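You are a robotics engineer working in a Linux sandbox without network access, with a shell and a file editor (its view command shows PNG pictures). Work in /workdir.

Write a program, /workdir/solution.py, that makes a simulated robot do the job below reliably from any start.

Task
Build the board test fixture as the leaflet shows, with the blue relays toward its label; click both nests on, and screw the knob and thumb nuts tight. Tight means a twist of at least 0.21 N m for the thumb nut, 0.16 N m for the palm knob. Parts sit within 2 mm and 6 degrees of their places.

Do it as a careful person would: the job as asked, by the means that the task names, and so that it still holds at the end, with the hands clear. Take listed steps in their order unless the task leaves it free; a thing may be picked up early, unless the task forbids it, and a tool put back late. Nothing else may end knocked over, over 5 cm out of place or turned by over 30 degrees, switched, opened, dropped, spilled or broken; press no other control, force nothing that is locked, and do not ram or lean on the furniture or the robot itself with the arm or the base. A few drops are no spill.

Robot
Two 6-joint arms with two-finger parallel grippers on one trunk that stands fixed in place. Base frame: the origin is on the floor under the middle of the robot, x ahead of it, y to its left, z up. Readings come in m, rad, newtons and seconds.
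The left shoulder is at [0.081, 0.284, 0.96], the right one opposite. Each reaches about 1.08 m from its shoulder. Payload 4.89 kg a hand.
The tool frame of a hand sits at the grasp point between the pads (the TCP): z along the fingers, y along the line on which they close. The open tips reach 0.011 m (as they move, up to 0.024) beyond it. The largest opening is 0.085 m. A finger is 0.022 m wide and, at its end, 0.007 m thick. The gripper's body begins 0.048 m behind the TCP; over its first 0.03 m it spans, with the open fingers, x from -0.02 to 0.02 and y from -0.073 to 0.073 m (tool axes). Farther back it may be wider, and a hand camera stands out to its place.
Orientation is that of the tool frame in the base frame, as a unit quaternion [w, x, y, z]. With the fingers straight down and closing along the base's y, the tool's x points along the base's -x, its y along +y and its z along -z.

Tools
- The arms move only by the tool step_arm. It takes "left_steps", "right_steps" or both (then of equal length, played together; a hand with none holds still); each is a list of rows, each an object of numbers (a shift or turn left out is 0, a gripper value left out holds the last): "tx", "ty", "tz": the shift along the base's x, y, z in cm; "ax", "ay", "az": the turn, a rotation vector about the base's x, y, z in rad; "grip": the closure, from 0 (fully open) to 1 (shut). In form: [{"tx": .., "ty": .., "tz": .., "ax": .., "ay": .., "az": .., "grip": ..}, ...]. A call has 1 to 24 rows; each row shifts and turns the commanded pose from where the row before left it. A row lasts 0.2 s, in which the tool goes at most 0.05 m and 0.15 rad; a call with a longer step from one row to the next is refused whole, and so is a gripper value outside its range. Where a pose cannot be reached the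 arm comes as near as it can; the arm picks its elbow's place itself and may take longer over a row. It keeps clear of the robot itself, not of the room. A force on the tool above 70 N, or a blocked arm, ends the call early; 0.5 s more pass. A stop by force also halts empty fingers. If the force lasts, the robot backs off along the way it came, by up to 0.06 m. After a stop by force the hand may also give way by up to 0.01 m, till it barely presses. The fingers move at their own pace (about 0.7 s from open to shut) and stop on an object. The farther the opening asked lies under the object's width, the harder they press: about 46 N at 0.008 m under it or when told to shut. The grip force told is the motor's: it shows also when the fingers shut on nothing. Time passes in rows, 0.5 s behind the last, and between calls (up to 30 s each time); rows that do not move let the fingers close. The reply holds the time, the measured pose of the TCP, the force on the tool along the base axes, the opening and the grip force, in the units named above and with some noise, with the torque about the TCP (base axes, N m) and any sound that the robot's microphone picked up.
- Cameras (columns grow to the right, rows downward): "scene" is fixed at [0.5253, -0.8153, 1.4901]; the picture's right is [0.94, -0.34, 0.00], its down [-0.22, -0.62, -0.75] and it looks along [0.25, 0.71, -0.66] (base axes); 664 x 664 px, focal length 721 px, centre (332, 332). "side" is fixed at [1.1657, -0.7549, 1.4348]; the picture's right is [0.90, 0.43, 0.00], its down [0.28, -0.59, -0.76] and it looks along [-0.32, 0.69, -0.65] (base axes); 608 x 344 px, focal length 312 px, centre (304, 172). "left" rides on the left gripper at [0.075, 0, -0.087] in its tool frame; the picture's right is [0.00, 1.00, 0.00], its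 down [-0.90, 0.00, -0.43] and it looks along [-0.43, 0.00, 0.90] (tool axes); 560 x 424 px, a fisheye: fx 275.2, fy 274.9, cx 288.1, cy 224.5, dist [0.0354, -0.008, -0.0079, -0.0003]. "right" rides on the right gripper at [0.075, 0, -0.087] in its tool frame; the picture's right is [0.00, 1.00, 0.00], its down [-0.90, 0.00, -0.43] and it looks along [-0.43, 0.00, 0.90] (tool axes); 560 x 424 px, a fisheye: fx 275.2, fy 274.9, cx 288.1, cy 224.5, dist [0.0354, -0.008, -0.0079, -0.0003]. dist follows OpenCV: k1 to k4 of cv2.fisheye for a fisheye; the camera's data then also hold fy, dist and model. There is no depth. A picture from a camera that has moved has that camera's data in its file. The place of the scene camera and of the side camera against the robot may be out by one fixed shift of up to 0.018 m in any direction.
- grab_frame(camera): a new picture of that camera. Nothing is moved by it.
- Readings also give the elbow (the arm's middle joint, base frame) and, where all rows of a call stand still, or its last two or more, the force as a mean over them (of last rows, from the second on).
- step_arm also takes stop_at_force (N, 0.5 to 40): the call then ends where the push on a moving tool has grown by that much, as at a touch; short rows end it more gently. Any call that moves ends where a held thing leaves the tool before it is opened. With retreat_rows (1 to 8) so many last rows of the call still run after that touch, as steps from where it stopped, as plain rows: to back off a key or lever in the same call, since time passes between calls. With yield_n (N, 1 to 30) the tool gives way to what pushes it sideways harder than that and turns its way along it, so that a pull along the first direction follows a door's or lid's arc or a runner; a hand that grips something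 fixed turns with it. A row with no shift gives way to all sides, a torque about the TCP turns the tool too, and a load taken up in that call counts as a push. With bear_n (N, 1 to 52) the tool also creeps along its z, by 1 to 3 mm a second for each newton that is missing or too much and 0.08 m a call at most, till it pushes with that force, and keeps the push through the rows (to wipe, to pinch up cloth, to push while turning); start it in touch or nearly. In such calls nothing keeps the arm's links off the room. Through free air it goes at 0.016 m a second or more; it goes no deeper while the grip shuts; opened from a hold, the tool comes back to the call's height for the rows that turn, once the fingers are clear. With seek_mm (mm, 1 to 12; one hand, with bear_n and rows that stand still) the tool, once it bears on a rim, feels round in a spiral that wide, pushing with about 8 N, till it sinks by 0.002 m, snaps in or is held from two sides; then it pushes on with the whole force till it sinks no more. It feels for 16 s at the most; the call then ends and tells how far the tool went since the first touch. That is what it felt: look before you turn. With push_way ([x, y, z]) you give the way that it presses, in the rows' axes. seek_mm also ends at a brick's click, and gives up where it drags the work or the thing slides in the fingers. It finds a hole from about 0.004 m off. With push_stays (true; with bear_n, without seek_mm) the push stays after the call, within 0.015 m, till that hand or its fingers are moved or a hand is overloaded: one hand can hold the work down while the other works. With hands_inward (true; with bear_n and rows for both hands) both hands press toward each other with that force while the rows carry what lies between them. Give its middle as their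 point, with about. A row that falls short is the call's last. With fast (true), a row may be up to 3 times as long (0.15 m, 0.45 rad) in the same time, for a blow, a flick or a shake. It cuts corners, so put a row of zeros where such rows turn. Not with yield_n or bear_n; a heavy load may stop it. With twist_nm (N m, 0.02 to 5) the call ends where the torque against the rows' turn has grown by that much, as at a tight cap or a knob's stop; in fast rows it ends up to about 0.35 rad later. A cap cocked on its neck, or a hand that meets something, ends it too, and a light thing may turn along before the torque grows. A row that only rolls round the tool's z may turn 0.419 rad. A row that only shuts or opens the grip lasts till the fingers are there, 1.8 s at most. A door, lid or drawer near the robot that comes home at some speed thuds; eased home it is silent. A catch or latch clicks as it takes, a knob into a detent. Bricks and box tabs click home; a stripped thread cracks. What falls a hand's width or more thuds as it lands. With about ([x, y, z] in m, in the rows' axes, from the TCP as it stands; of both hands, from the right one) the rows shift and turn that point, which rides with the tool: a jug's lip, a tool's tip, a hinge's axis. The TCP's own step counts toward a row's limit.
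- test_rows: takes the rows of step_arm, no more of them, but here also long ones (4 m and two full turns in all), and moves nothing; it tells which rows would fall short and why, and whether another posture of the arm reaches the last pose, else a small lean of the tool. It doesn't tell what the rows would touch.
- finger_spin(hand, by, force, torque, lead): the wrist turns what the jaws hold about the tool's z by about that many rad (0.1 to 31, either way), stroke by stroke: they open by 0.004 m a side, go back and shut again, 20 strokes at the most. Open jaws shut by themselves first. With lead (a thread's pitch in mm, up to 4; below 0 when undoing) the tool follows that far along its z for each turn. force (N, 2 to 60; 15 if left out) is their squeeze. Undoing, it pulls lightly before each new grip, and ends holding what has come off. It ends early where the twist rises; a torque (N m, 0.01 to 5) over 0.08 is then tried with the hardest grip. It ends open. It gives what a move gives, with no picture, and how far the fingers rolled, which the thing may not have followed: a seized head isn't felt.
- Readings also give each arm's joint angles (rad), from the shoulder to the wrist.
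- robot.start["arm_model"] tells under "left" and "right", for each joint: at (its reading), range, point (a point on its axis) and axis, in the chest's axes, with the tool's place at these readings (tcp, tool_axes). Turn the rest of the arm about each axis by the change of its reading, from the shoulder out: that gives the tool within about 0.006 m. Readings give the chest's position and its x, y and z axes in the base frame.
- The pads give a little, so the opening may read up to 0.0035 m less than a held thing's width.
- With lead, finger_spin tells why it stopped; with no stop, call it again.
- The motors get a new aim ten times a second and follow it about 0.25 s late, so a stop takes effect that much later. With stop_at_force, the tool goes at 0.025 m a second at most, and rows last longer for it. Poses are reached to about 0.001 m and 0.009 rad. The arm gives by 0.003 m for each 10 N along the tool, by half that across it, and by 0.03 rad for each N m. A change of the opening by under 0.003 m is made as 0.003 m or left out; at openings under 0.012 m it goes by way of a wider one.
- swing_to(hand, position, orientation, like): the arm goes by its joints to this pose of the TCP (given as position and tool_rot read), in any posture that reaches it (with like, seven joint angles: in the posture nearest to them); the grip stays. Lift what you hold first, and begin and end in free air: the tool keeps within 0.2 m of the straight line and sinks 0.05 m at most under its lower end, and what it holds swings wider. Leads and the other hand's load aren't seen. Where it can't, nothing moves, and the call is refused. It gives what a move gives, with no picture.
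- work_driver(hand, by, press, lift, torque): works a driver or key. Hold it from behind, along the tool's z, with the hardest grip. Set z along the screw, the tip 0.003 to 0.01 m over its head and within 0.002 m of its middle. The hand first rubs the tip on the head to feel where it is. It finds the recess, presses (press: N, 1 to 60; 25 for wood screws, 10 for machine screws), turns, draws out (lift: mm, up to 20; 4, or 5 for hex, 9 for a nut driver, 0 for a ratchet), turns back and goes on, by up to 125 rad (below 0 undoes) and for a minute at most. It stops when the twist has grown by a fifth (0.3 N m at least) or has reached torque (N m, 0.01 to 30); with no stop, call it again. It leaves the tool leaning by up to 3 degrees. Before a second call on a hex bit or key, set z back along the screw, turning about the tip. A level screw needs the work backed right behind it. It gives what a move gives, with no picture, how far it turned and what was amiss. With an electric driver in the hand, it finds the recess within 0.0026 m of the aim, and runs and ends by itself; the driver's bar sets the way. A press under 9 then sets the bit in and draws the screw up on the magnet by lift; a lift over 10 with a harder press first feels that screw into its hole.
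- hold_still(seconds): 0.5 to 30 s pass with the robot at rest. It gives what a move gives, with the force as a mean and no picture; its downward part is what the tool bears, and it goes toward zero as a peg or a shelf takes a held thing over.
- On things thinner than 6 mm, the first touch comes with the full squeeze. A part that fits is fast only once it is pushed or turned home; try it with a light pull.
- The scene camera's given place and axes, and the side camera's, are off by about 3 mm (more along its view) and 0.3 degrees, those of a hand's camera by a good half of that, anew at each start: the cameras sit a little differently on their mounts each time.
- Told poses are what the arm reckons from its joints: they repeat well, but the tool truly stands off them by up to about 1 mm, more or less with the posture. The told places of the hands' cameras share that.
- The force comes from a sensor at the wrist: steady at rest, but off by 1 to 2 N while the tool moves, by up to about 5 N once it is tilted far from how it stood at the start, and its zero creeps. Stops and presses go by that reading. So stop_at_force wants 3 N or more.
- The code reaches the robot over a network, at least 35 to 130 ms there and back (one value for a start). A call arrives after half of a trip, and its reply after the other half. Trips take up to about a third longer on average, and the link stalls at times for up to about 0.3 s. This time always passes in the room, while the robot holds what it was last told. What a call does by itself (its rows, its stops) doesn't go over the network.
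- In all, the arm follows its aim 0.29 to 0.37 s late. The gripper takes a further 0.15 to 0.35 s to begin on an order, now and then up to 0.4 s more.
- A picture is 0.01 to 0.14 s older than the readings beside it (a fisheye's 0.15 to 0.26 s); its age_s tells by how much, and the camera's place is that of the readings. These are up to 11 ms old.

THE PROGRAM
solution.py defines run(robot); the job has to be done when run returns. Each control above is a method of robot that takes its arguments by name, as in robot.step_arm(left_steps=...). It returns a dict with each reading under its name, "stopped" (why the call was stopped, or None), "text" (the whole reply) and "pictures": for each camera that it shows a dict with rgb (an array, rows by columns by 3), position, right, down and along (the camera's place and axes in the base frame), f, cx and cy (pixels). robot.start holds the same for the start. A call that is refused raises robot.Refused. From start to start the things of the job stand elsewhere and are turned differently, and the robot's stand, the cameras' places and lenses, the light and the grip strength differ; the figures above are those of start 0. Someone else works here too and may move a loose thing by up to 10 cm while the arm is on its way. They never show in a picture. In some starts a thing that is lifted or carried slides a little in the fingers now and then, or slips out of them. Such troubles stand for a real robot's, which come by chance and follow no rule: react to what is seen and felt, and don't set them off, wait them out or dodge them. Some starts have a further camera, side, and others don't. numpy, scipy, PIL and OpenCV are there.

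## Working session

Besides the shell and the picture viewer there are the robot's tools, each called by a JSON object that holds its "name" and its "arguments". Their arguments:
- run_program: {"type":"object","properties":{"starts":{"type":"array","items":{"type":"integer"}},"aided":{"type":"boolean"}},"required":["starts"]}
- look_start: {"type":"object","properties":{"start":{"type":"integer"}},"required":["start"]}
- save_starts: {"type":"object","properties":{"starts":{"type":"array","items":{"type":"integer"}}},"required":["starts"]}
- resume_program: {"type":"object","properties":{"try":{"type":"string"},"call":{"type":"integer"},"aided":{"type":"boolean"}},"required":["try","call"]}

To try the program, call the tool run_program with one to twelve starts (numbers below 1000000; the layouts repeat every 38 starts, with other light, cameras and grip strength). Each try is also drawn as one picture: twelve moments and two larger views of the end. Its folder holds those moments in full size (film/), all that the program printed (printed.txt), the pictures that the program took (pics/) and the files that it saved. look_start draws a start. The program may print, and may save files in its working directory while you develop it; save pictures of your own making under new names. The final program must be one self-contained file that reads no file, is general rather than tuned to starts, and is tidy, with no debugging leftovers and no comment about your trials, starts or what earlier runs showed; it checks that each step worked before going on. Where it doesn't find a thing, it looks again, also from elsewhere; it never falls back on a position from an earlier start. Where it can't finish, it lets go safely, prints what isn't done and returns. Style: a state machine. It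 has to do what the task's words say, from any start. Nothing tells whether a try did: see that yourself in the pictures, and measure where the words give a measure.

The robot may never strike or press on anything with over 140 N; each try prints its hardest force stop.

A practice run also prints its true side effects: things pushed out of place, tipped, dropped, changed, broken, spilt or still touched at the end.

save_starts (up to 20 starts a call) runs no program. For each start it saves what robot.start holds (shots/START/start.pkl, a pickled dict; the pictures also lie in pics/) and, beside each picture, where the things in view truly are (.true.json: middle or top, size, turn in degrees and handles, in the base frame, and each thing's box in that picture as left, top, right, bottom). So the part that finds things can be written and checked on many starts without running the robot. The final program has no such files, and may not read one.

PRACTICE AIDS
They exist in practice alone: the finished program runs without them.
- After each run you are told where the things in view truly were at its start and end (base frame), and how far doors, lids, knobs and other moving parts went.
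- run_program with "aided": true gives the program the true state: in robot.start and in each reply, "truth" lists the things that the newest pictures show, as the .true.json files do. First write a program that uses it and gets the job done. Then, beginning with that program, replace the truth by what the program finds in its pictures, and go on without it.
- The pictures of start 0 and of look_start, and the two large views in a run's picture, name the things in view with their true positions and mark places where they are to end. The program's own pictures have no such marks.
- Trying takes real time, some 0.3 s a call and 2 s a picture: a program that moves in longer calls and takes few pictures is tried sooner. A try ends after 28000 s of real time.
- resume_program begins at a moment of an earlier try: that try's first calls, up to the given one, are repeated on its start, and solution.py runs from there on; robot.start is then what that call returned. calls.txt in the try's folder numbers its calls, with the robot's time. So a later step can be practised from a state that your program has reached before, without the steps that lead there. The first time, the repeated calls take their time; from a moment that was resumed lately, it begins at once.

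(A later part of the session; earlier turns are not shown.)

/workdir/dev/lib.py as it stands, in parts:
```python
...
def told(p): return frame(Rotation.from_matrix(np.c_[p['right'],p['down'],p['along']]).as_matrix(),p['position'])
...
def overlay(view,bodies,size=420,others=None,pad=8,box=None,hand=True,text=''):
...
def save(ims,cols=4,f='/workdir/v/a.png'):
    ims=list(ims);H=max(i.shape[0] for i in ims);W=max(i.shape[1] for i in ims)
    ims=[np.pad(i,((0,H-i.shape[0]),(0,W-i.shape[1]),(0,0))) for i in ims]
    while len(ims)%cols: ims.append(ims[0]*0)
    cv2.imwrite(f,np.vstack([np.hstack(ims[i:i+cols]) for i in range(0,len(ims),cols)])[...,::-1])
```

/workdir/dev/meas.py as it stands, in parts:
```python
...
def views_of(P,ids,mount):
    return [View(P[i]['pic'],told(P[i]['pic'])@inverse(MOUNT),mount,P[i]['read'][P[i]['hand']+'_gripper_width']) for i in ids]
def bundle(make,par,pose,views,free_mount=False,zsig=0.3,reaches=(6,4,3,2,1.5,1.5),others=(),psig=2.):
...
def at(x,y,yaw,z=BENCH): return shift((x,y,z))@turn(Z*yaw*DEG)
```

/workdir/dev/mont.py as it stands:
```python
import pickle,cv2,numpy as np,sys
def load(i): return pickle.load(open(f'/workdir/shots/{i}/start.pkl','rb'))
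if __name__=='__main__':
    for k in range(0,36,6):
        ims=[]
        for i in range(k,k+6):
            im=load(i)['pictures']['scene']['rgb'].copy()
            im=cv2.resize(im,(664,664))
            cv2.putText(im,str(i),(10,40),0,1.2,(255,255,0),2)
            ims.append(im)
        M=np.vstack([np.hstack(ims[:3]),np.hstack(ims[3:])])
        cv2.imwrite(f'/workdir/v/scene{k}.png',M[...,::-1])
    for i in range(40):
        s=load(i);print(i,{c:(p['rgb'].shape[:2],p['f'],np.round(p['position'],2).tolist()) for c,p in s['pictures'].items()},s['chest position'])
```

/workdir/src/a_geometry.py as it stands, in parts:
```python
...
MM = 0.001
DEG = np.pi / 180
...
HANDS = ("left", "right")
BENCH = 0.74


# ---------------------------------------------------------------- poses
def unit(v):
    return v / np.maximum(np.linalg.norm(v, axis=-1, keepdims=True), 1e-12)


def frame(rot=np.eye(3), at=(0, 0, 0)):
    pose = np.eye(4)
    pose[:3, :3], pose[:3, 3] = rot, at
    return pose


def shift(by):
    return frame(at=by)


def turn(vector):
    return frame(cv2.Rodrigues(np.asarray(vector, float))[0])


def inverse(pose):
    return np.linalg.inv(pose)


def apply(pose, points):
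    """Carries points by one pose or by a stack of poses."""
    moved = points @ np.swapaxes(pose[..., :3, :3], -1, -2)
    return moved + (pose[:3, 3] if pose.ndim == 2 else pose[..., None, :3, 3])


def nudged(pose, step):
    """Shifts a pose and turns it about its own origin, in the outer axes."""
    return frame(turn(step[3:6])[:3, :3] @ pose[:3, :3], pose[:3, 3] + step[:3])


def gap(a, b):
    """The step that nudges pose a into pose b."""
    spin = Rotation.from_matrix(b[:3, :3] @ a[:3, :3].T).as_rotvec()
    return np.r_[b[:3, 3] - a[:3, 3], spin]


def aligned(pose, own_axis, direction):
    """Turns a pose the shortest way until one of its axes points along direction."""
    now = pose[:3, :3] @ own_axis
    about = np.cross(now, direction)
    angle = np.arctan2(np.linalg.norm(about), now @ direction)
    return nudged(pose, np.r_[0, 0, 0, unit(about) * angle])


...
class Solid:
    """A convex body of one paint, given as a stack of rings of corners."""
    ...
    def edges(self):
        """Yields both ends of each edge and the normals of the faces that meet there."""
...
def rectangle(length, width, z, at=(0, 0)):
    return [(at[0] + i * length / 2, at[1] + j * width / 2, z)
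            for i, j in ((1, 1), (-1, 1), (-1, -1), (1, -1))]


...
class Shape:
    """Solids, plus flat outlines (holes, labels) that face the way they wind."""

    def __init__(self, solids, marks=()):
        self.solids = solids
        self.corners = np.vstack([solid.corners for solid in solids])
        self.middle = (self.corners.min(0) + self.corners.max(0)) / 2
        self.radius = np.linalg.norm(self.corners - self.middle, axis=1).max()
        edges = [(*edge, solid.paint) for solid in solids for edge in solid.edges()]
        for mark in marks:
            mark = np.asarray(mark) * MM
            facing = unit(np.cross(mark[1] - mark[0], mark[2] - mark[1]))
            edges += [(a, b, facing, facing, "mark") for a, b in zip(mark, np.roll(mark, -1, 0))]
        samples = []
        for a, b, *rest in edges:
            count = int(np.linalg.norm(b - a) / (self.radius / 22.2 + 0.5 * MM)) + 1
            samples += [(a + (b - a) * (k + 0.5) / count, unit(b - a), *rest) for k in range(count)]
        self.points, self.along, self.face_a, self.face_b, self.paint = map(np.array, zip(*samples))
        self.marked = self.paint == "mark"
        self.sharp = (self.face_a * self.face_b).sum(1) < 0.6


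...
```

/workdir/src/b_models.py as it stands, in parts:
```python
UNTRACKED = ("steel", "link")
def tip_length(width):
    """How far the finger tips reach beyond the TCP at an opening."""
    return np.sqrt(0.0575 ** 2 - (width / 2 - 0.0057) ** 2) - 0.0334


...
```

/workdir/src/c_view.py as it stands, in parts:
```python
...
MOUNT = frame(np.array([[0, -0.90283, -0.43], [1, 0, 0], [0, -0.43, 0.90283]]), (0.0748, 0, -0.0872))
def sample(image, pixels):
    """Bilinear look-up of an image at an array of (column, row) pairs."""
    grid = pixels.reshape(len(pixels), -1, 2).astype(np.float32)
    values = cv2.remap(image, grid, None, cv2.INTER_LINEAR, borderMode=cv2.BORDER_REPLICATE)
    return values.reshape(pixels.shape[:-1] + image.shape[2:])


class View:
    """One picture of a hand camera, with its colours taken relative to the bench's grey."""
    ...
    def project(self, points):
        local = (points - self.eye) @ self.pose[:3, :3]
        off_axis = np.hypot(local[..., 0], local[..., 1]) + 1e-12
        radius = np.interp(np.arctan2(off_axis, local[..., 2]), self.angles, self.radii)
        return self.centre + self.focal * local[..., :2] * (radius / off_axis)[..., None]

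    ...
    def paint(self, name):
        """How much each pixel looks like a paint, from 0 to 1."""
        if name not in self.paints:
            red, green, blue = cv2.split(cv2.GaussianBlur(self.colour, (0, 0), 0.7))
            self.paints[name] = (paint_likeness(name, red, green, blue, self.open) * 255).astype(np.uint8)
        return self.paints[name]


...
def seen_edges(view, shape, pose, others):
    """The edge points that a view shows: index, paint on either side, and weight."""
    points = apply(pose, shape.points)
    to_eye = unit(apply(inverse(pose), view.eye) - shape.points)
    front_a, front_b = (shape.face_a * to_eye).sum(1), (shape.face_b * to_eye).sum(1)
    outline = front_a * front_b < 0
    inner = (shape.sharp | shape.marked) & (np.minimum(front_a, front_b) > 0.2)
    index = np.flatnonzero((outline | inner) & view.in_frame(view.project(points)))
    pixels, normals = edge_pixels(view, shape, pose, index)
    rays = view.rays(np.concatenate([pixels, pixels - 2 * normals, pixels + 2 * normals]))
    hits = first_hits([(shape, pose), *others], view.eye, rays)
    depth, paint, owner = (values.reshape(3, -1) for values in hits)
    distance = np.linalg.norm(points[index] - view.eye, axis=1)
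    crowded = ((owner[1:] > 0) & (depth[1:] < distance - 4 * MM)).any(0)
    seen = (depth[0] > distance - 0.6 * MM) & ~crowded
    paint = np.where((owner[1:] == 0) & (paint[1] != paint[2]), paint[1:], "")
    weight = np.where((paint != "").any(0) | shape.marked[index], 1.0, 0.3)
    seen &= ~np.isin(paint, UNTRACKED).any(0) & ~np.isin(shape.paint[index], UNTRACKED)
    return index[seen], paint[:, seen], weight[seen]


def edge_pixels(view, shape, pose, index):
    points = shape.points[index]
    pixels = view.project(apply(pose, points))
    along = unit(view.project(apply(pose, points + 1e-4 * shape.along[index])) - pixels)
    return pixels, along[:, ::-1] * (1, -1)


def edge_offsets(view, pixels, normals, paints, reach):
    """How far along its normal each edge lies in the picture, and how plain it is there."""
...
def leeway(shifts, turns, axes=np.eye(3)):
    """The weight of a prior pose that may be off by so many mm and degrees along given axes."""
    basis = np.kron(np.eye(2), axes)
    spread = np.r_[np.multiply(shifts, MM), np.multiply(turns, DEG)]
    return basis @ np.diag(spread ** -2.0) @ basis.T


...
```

View /workdir/v/a.png

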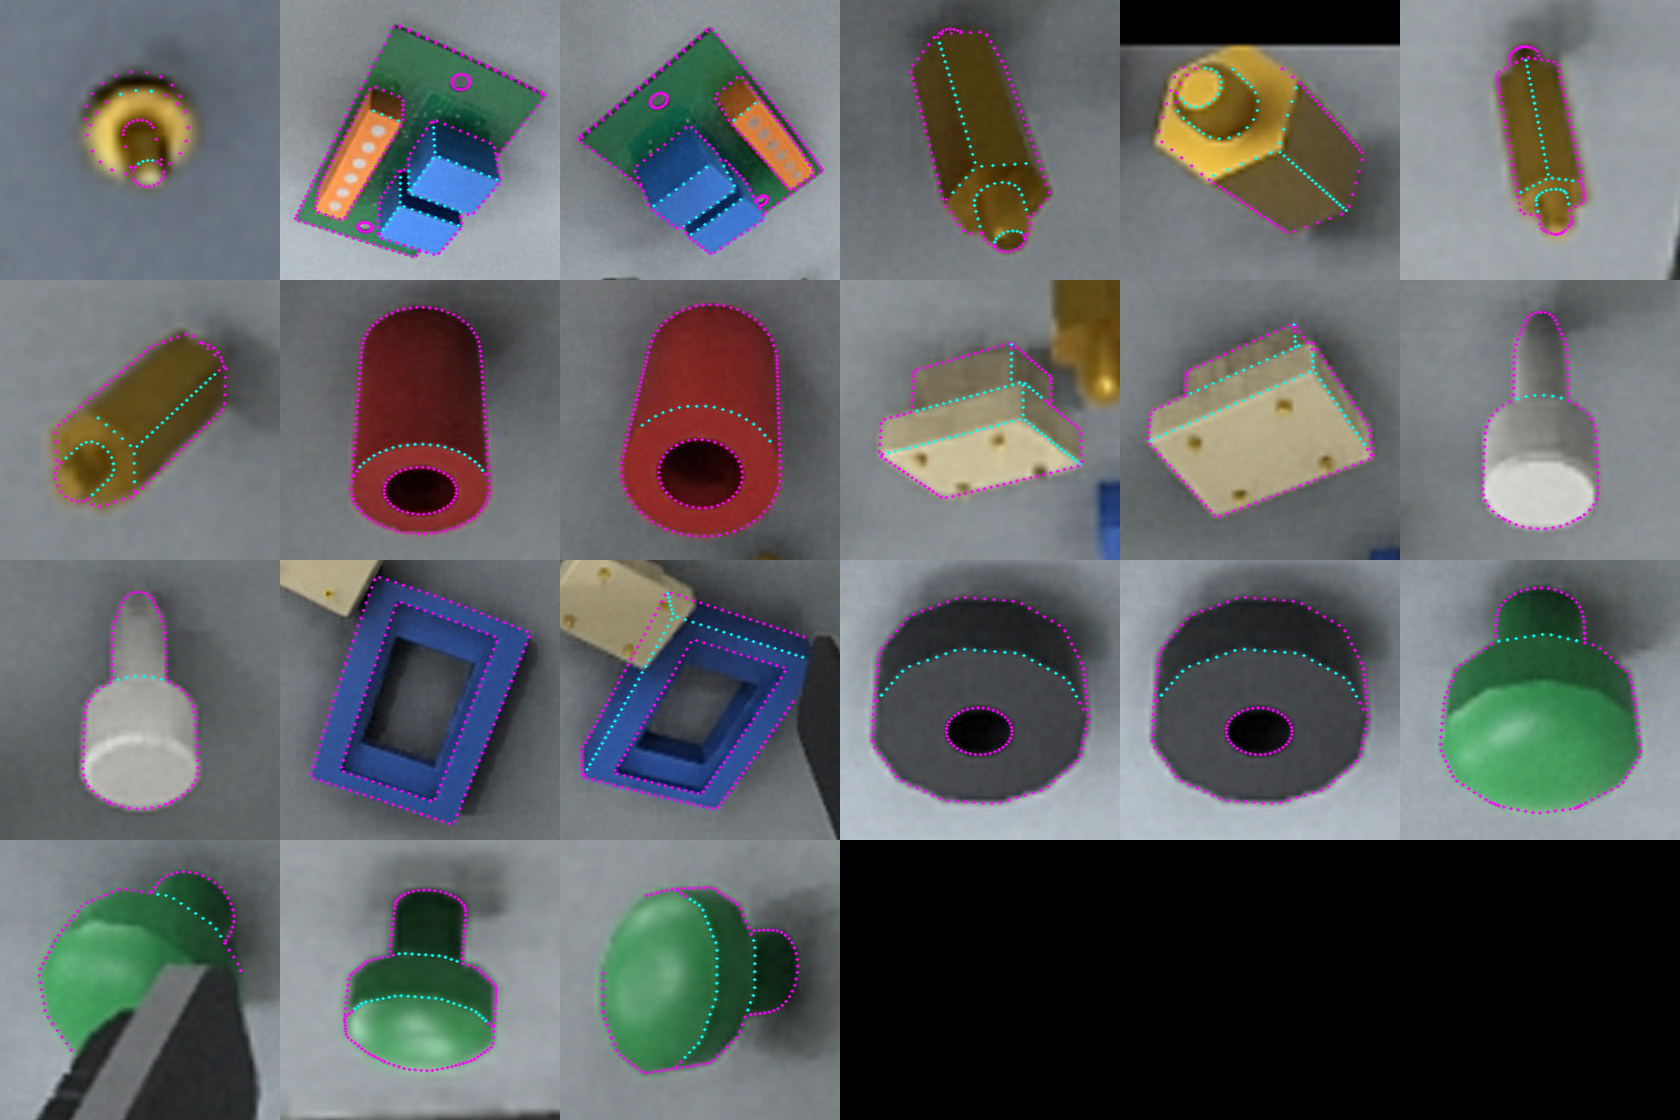

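```bash
cd /workdir; cat > dev/meas3.py <<'E'
from meas import *
from mont import load
import inspect
def df(f): return {k:v.default for k,v in inspect.signature(f).parameters.items()}
P=pickle.load(open('runs/004_start11/pics.pkl','rb'));ML,MR=pickle.load(open('dev/m11.pkl','rb'))
ims=[]
for M,i in((ML,1),(MR,31),(MR,37)):
    v=views_of(P,[i],M)[0]
    def pads(t=7.4,l=22,c=3,tl=17,ln=37.5):
        half,tip=v.width*500,tip_length(v.width)*1e3
        return Shape([Solid([rectangle(a,t,z,(0,s*(half+t/2))) for z,a in((tip-ln,l),(tip-c,l),(tip,tl))],'black') for s in(1,-1)]+[s for s in v.hand_body[0].solids if s.paint=='link'])
    s,p,_=bundle(pads,df(pads),v.tool,[v],reaches=(3,2,1.5,1.5),zsig=3);print((inverse(v.tool)@p)[:3,3]*1e3)
    x=130 if i!=37 else 185
    ims.append(overlay(v,[(s,p)],420,box=(x,245,x+100,375),hand=False))
im=v.rgb.copy();im[~v.open]//=2;im[~v.open,0]+=80;ims.append(im)
save(ims,4)
O=[]
for i in range(40):
    s=load(i)
    for h in HANDS:
        p=s['pictures'][h];v=View(p,told(p)@inverse(MOUNT),MOUNT,s[h+'_gripper_width'])
        q=fit(*v.hand_body,[v],leeway((3,3,3),(.01,.01,.01)),6*MM,with_hand=False);O.append((inverse(v.tool)@q)[:3,3]*1e3)
O=np.array(O);print(O[::2].mean(0),O[1::2].mean(0),O.std(0),abs(O).max(0))
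def ortho(v,x0,x1,y0,y1,z,r=.0005):
    Xs,Ys=np.meshgrid(np.arange(x1,x0,-r),np.arange(y1,y0,-r),indexing='ij')
    return sample(v.rgb,v.project(np.stack([Xs,Ys,Xs*0+z],-1)))
def orthoT(v,T,x0,x1,y0,y1,z,r=.0005):
    Ys,Xs=np.meshgrid(np.arange(y1,y0,-r),np.arange(x0,x1,r),indexing='ij')
    return sample(v.rgb,v.project(apply(T,np.stack([Xs,Ys,Xs*0+z],-1))))
T=at(.90916,-.26569,-82.09);v=views_of(P,[27,30,26],MR)
a=[orthoT(v[0],T,-.1,.1,-.25,.05,.004),orthoT(v[0],T,-.1,.1,-.25,.05,.02),orthoT(v[1],T,-.1,.1,-.25,.05,.004),orthoT(v[1],T,-.1,.1,-.25,.05,.02)]
v=views_of(P,[15,10],ML)
a+=[ortho(w,.7,.86,.15,.37,.754).transpose(1,0,2) for w in v]
cv2.imwrite('v/b.png',np.hstack([np.pad(i,((0,601-i.shape[0]),(0,0),(0,0))) for i in a])[...,::-1]);print([i.shape for i in a])
E
time python3 dev/meas3.py
```

```text
pads mad 0.05 pose [659.83 276.32 800.87] [  0.28 179.91  -0.43] {'t': 4.95, 'l': 24.09, 'c': 7.67, 'tl': 18.88, 'ln': 37.27} 
[ 0.81 -0.14 -0.95]
pads mad 0.05 pose [ 635.74 -363.75  800.85] [-68.46 146.22  11.94] {'t': 4.89, 'l': 23.98, 'c': 6.81, 'tl': 18.23, 'ln': 37.03} 
[ 1.25  0.48 -0.84]
pads mad 0.05 pose [ 649.5  -499.44  775.34] [ -0.77 179.97   0.11] {'t': 6.47, 'l': 21.95, 'c': 3.66, 'tl': 15.91, 'ln': 37.49} 
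[ 0.35  0.45 -0.4 ]
[ 0.17 -0.45  0.06] [-0.41 -0.08  0.74] [1.26 0.99 1.95] [3.99 2.53 5.71]
[(600, 400, 3), (600, 400, 3), (600, 400, 3), (600, 400, 3), (440, 321, 3), (440, 321, 3)]
real	0m18.257s
user	0m17.544s
sys	0m0.827s
```

View /workdir/v/a.png

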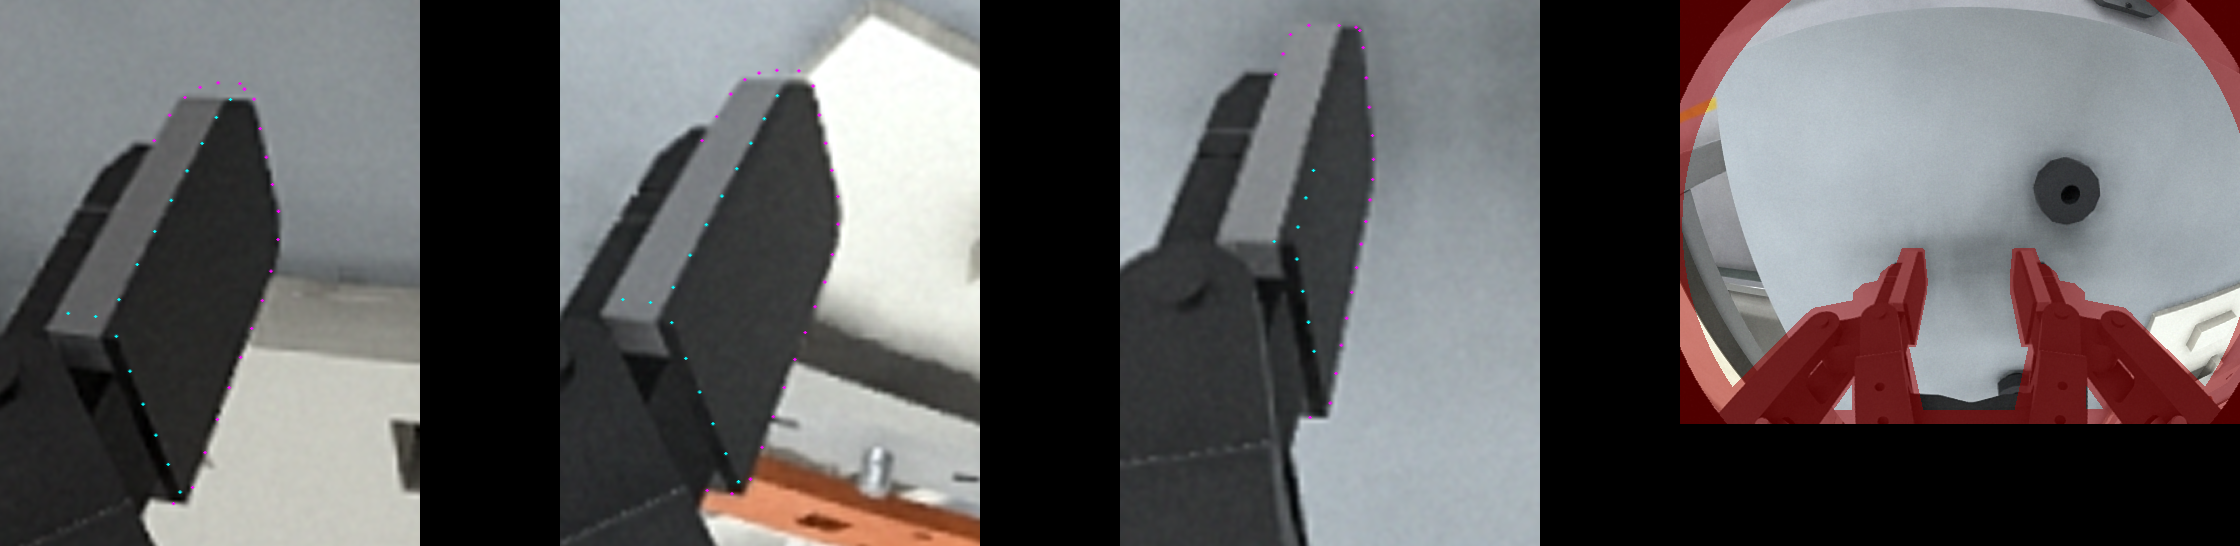

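View /workdir/v/b.png

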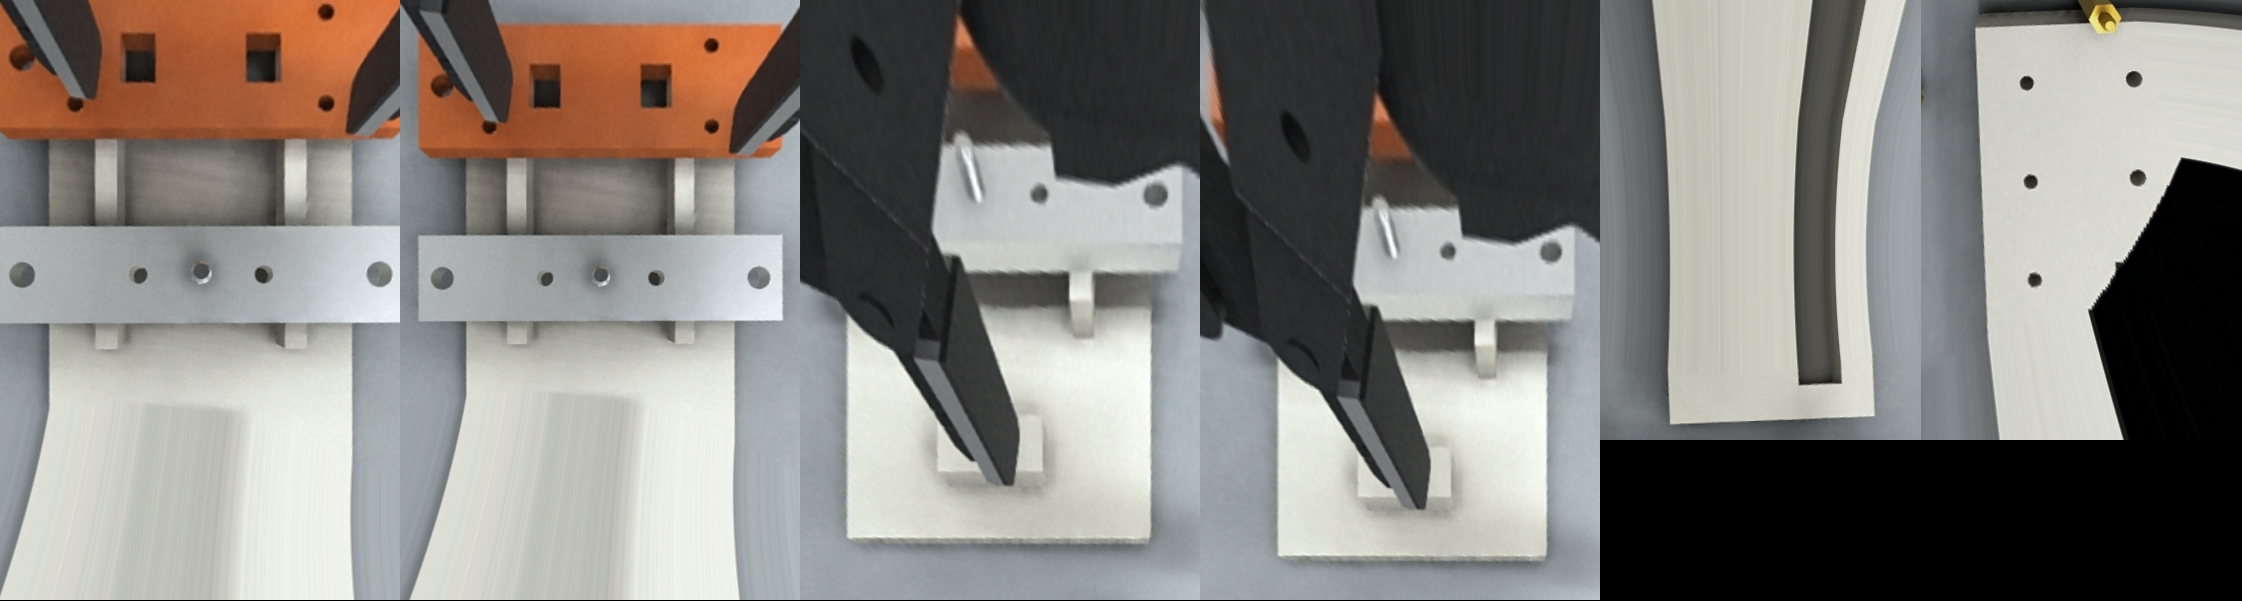

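```bash
cd /workdir
cat > dev/meas4.py <<'E'
from meas import *
P=pickle.load(open('runs/004_start11/pics.pkl','rb'));ML,MR=pickle.load(open('dev/m11.pkl','rb'))
V=views_of(P,[31,35,36,37,38,39],MOUNT)
def pads(w,t,c,tl,ln,e):
    half,tip=w*500+e,tip_length(w)*1e3
    return [Shape([Solid([rectangle(a,t,z,(0,s*(half+t/2))) for z,a in((tip-ln,22),(tip-c,22),(tip,tl))],'black')]) for s in(1,-1)]
x=np.array([7,1.5,19,37.5,0,2,.5,-2.])
for reach in(5,4,3,2,2,1.5,1.5):
    obs=[]
    for v in V:
        links=(Shape([s for s in v.hand_body[0].solids if s.paint=='link']),v.tool@shift(x[5:]*1e-3))
        for k,sh in enumerate(pads(v.width,*x[:5])):
            ds=np.array([(pads(v.width,*(x[:5]+np.eye(5)[j]*1e-5))[k].points-sh.points)/1e-5 for j in range(5)])
            pose=v.tool@shift(x[5:]*1e-3)
            idx,pa,w=seen_edges(v,sh,pose,[links]);idx,pa=idx[w==1],pa[:,w==1];px,n=edge_pixels(v,sh,pose,idx);o,pl=edge_offsets(v,px,n,pa,reach)
            obs.append((v,sh.points[idx],ds[:,idx],px+n*o[:,None],n,pl))
    def res(d): return np.concatenate([((v.project(apply(v.tool,p+np.tensordot(d[:5],ds,1)+(x[5:]+d[5:])*1e-3))-t)*n).sum(1)*w for v,p,ds,t,n,w in obs]+[d[:5]*.5])
    d=least_squares(res,np.zeros(8),loss='cauchy',f_scale=reach/4).x;x=x+d
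print(x,np.median(abs(res(d))),(MOUNT@inverse(MR))[:3,3]*1e3)
ims=[]
for v,x0 in zip(V[1:5],(130,150,185,210)): ims.append(overlay(v,[(s,v.tool@shift(x[5:]*1e-3)) for s in pads(v.width,*x[:5])],300,box=(x0,245,x0+100,375),hand=False))
save(ims)
E
python3 dev/meas4.py
```

```text
[ 6.59  3.43 15.91 37.38  0.1   1.79  0.48 -2.63] 0.16234595113061892 [ 1.84  0.01 -2.49]
```

View /workdir/v/a.png

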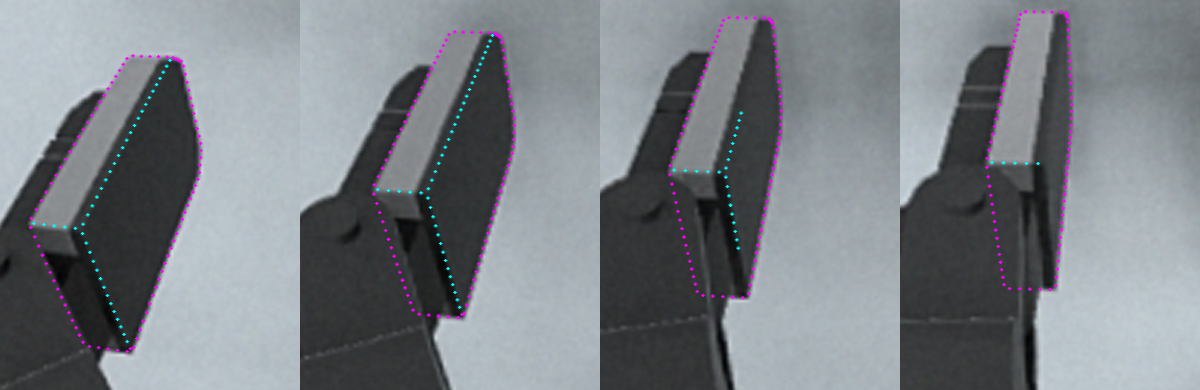

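```bash
cd /workdir; python3 - <<'E'
s=open('/workdir/src/a_geometry.py').read()
s=s.replace("def __init__(self, solids, marks=()):","def __init__(self, solids, marks=(), spacing=None, creases=True):")
s=s.replace("edges = [(*edge, solid.paint) for solid in solids for edge in solid.edges()]","spacing = spacing or self.radius / 22.2 + 0.5 * MM\n        edges = [(*edge, solid.paint) for solid in solids if solid.paint != UNTRACKED\n                 for edge in solid.edges()]")
s=s.replace("(self.radius / 22.2 + 0.5 * MM)) + 1","spacing) + 1").replace("BENCH = 0.74\n",'BENCH = 0.74\nUNTRACKED = "plain"\n')
open('/workdir/src/a_geometry.py','w').write(s)
s=open('/workdir/src/c_view.py').read()
s=s.replace("seen &= ~np.isin(paint, UNTRACKED).any(0) & ~np.isin(shape.paint[index], UNTRACKED)","seen &= (hits[1].reshape(3, -1)[1:] != UNTRACKED).all(0) | (owner[1:] > 0).any(0)")
open('/workdir/src/c_view.py','w').write(s)
E
cat > src/b1_hand.py <<'E'


# ---------------------------------------------------------------- the gripper's shape

OPEN = 0.0852


def tip_length(width):
    """How far the finger tips reach beyond the TCP at an opening."""
    return np.sqrt(0.0575 ** 2 - (width / 2 - 0.0057) ** 2) - 0.0334


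def gripper_link(side, joints, half_width):
    """A flat piece of a finger, drawn round joints given as the tool's y, z and a radius."""
    corners = [(side * (y + r * np.cos(a)), z + r * np.sin(a))
               for y, z, r in joints for a in np.arange(8) * np.pi / 4]
    outline = cv2.convexHull(np.array(corners, np.float32))[:, 0]
    return Solid([[(x, y, z) for y, z in outline] for x in (-half_width, half_width)], UNTRACKED)


def hand_shape(width):
    return hand_shape_mm(round(width / MM, 1))


@lru_cache(64)
def hand_shape_mm(opening):
    half, tip = opening / 2, tip_length(opening * MM) / MM
    swing = np.arcsin((half - 5.7) / 57.5) - 0.57
    pivot, knuckle, heel = (13.2, -77.9, 6.5), (half + 7.5, tip - 44.5, 6.2), (half + 25.5, tip - 51, 5.2)
    crank = (30.6 + 31.8 * np.cos(swing), -84 - 31.8 * np.sin(swing), 6)
    solids = [Solid([rectangle(60, 84, -90), rectangle(40, 76, -72), rectangle(30, 60, -63)], UNTRACKED)]
    for side in (1, -1):
        pad = [rectangle(length, 6.6, tip - back, (0, side * (half + 3.4)))
               for back, length in ((37.4, 22), (3.4, 22), (0, 16))]
        solids += [Solid(pad, "black"),
                   gripper_link(side, [(half + 8.5, tip - 18, 3), (half + 9.5, tip - 44, 3)], 7.5),
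                   gripper_link(side, [knuckle, heel], 13.5),
                   gripper_link(side, [knuckle, pivot], 19.5),
                   gripper_link(side, [heel, crank], 13.5)]
    return Shape(solids, spacing=1.5 * MM, creases=False)
E
rm src/b_models.py
cat > src/e_arms.py <<'E'


# ---------------------------------------------------------------- arms

DOWN = frame(np.diag([-1.0, 1.0, -1.0]))
SIDE = {"left": 1, "right": -1}
ARM_AXIS = {hand: np.array([0.06, 0.42 * SIDE[hand], 0.96]) for hand in HANDS}
ARM_LENGTH, ARM_OFFSET, WRIST_LINK, TOOL_LINK = 0.816, 0.134, 0.1, 0.242
ROLL_LIMIT = 2.9


class Posture:
    """How an arm stands for one tool pose or a stack of them."""

    def __init__(self, hand, tools):
        pointing, back = tools[..., :3, 2], -tools[..., :3, 0]
        self.wrist = tools[..., :3, 3] - TOOL_LINK * pointing
        out = self.wrist - ARM_AXIS[hand]
        radius = np.maximum(np.hypot(out[..., 0], out[..., 1]), 0.14)
        self.azimuth = np.arctan2(out[..., 1], out[..., 0]) + SIDE[hand] * np.arcsin(ARM_OFFSET / radius)
        leftward = np.stack([-np.sin(self.azimuth), np.cos(self.azimuth), 0 * radius], -1)
        ahead = unit(np.cross(pointing, leftward))
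        self.bend = self.wrist - WRIST_LINK * ahead
        self.forearm = self.bend + SIDE[hand] * ARM_OFFSET * leftward
        span = np.linalg.norm(self.forearm - ARM_AXIS[hand], axis=-1)
        self.slack = np.minimum(ARM_LENGTH - span, np.minimum(span - 0.14, radius - 0.27))
        self.roll = np.arctan2(-(np.cross(ahead, back) * pointing).sum(-1), (ahead * back).sum(-1))


def tool_pose(at, heading=0.0, lean=(0, 0, 0)):
    return shift(at) @ turn(lean) @ turn(Z * heading) @ DOWN


def tool_coordinates(hand, tool):
    """Position, heading as wound up in the wrist, and lean of a tool pose."""
    upright = aligned(tool, Z, -Z)
    posture = Posture(hand, tool)
    wound = posture.azimuth + posture.roll
    heading = np.arctan2(-upright[1, 0], -upright[0, 0])
    heading = wound + (heading - wound + np.pi) % (2 * np.pi) - np.pi
    return np.r_[tool[:3, 3], heading, gap(upright, tool)[3:]]


def between(hand, start, goal, stride=0.045):
    """Poses from one to another in steps that fit a row and keep the wrist in its range."""
    a, b = tool_coordinates(hand, start), tool_coordinates(hand, goal)
    turning = np.hypot(b[3] - a[3], np.linalg.norm(b[4:] - a[4:])) + 0.4 * np.linalg.norm(b[4:] - a[4:])
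    count = int(max(np.linalg.norm(b[:3] - a[:3]) / stride, turning / 0.148)) + 1
    return [tool_pose(c[:3], c[3], c[4:]) for c in np.linspace(a, b, count + 1)[1:]]


def within_reach(hand, tool):
    """Draws a pose in toward the shoulder until the arm reaches it."""
    for _ in range(4):
        lacking = 0.002 - Posture(hand, tool).slack
        inward = (ARM_AXIS[hand] - tool[:3, 3]) * (1, 1, 0)
        if lacking > 0:
            tool = shift(unit(inward) * lacking * np.sign(np.linalg.norm(inward) - 0.55)) @ tool
    return tool


class Arms:
    """The robot's controls in terms of tool poses."""

    def __init__(self, robot):
        self.robot, self.reading = robot, robot.start
        self.aim = {hand: self.tool(hand) for hand in HANDS}
        self.mount = dict.fromkeys(HANDS, MOUNT)
        self.told_mounts = {hand: [] for hand in HANDS}

    def tool(self, hand):
        rot = Rotation.from_quat(np.roll(self.reading[hand + "_tool_rot"], -1)).as_matrix()
        return frame(rot, self.reading[hand + "_position"])

    def width(self, hand):
        return self.reading[hand + "_gripper_width"]

    def force(self, hand):
        return np.array(self.reading[hand + "_wrist_force"])

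    def torque(self, hand):
        return np.array(self.reading[hand + "_wrist_torque"])

    def call(self, control, **arguments):
        """Runs a control and tells why it stopped early, if it did."""
        self.reading = getattr(self.robot, control)(**arguments)
        for hand in HANDS:
            off = gap(self.aim[hand], self.tool(hand))
            strayed = np.linalg.norm(off[:3]) > 1.5 * MM or np.linalg.norm(off[3:]) > 1.5 * DEG
            self.aim[hand] = nudged(self.aim[hand], off if strayed else 0.5 * off)
        return self.reading["stopped"]

    def path(self, hand, goals, stride=0.045):
        corners = [self.aim[hand], *goals]
        return [pose for a, b in zip(corners, corners[1:]) for pose in between(hand, a, b, stride)]

    def play(self, paths, **options):
        """Moves the hands through lists of poses, a row for each."""
        for first in range(0, max(map(len, paths.values())), 24):
            count = min(24, max(map(len, paths.values())) - first)
            steps = {hand + "_steps": [self._row(hand, path[min(first + k, len(path) - 1)]) for k in range(count)]
                     for hand, path in paths.items()}
            stopped = self.call("step_arm", **steps, **options)
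            if stopped:
                return stopped
        return None

    def _row(self, hand, pose):
        step = gap(self.aim[hand], pose)
        step /= max(1, np.linalg.norm(step[:3]) / 0.0499, np.linalg.norm(step[3:]) / 0.1499)
        self.aim[hand] = nudged(self.aim[hand], step)
        return dict(zip(("tx", "ty", "tz", "ax", "ay", "az"), map(float, step * (100, 100, 100, 1, 1, 1))))

    def move(self, hand, *goals, stride=0.045, **options):
        path = self.path(hand, goals, stride)
        return self.play({hand: path + path[-1:]}, **options)

    def jaws(self, hand, width):
        return self.call("step_arm", **{hand + "_steps": [{"grip": float(np.clip(1 - width / OPEN, 0, 1))}]})

    def look(self, hand):
        picture = self.robot.grab_frame(camera=hand)["pictures"][hand]
        axes = np.column_stack([picture[name] for name in ("right", "down", "along")])
        told = frame(Rotation.from_matrix(axes).as_matrix(), picture["position"])
        self.told_mounts[hand].append(gap(MOUNT, inverse(self.tool(hand)) @ told))
        tool = told @ inverse(nudged(MOUNT, np.median(self.told_mounts[hand], axis=0)))
        return View(picture, tool, self.mount[hand], self.width(hand))
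E
cat > dev/rec.py <<'E'
import pickle,time
class Rec:
    """Wraps the robot and records every call and reply."""
    def __init__(s,robot): s._r=robot;s.start=robot.start;s.Refused=robot.Refused;s.f=open('rec.pkl','wb');s.n=0;pickle.dump(('start',{},robot.start),s.f)
    def __getattr__(s,name):
        def call(**k):
            r=getattr(s._r,name)(**k);s.n+=1;pickle.dump((name,k,r),s.f);s.f.flush();return r
        return call
def read(run):
    import glob
    f=open(glob.glob(f'/workdir/runs/{int(run):03d}_*/rec.pkl')[0],'rb');L=[]
    while True:
        try: L.append(pickle.load(f))
        except Exception: return L
E
cat > solution.py <<'E'
import sys;sys.path.insert(0,'/workdir/dev')
from lib import *
from rec import Rec
def run(robot):
    T=robot.start['truth'];A=Arms(Rec(robot))
    lean=Y*15*DEG
    for l,r in(((.45,.2),(.42,-.6)),((.72,.25),(.72,-.5)),((.72,.25),(.68,-.15)),((.45,.25),(.45,-.2))):
        P={h:A.path(h,[tool_pose((*p,1.04),0,lean)]) for h,p in zip(HANDS,(l,r))}
        s=A.play({h:p+p[-1:] for h,p in P.items()})
        if s: print(s)
        for h in HANDS: A.look(h)
    C=np.array([t['centre'][:2] for t in T]);c=C.mean(0);u=np.linalg.svd(C-c)[2][0];u*=np.sign(u[1]);f=np.array([u[1],-u[0]])
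    a,b=(C-c)@u,(C-c)@f
    for h,us in(('left',(a.max()-.05,a.max()-.27)),('right',(a.max()-.5,a.max()-.72,a.max()-.9))):
        for k,x in enumerate(us):
            for y in (b.min()+.1,b.max()-.1)[::1-2*(k%2)]:
                g=within_reach(h,tool_pose((*(c+u*x+f*y),.91)))
                s=A.move(h,g);e=gap(g,A.tool(h))*1e3
                if s or abs(e[:3]).max()>1: print(s,e)
                A.look(h)
        A.move(h,tool_pose((.45,.25*SIDE[h],1.04)))
E
```

```text
(no output)
```

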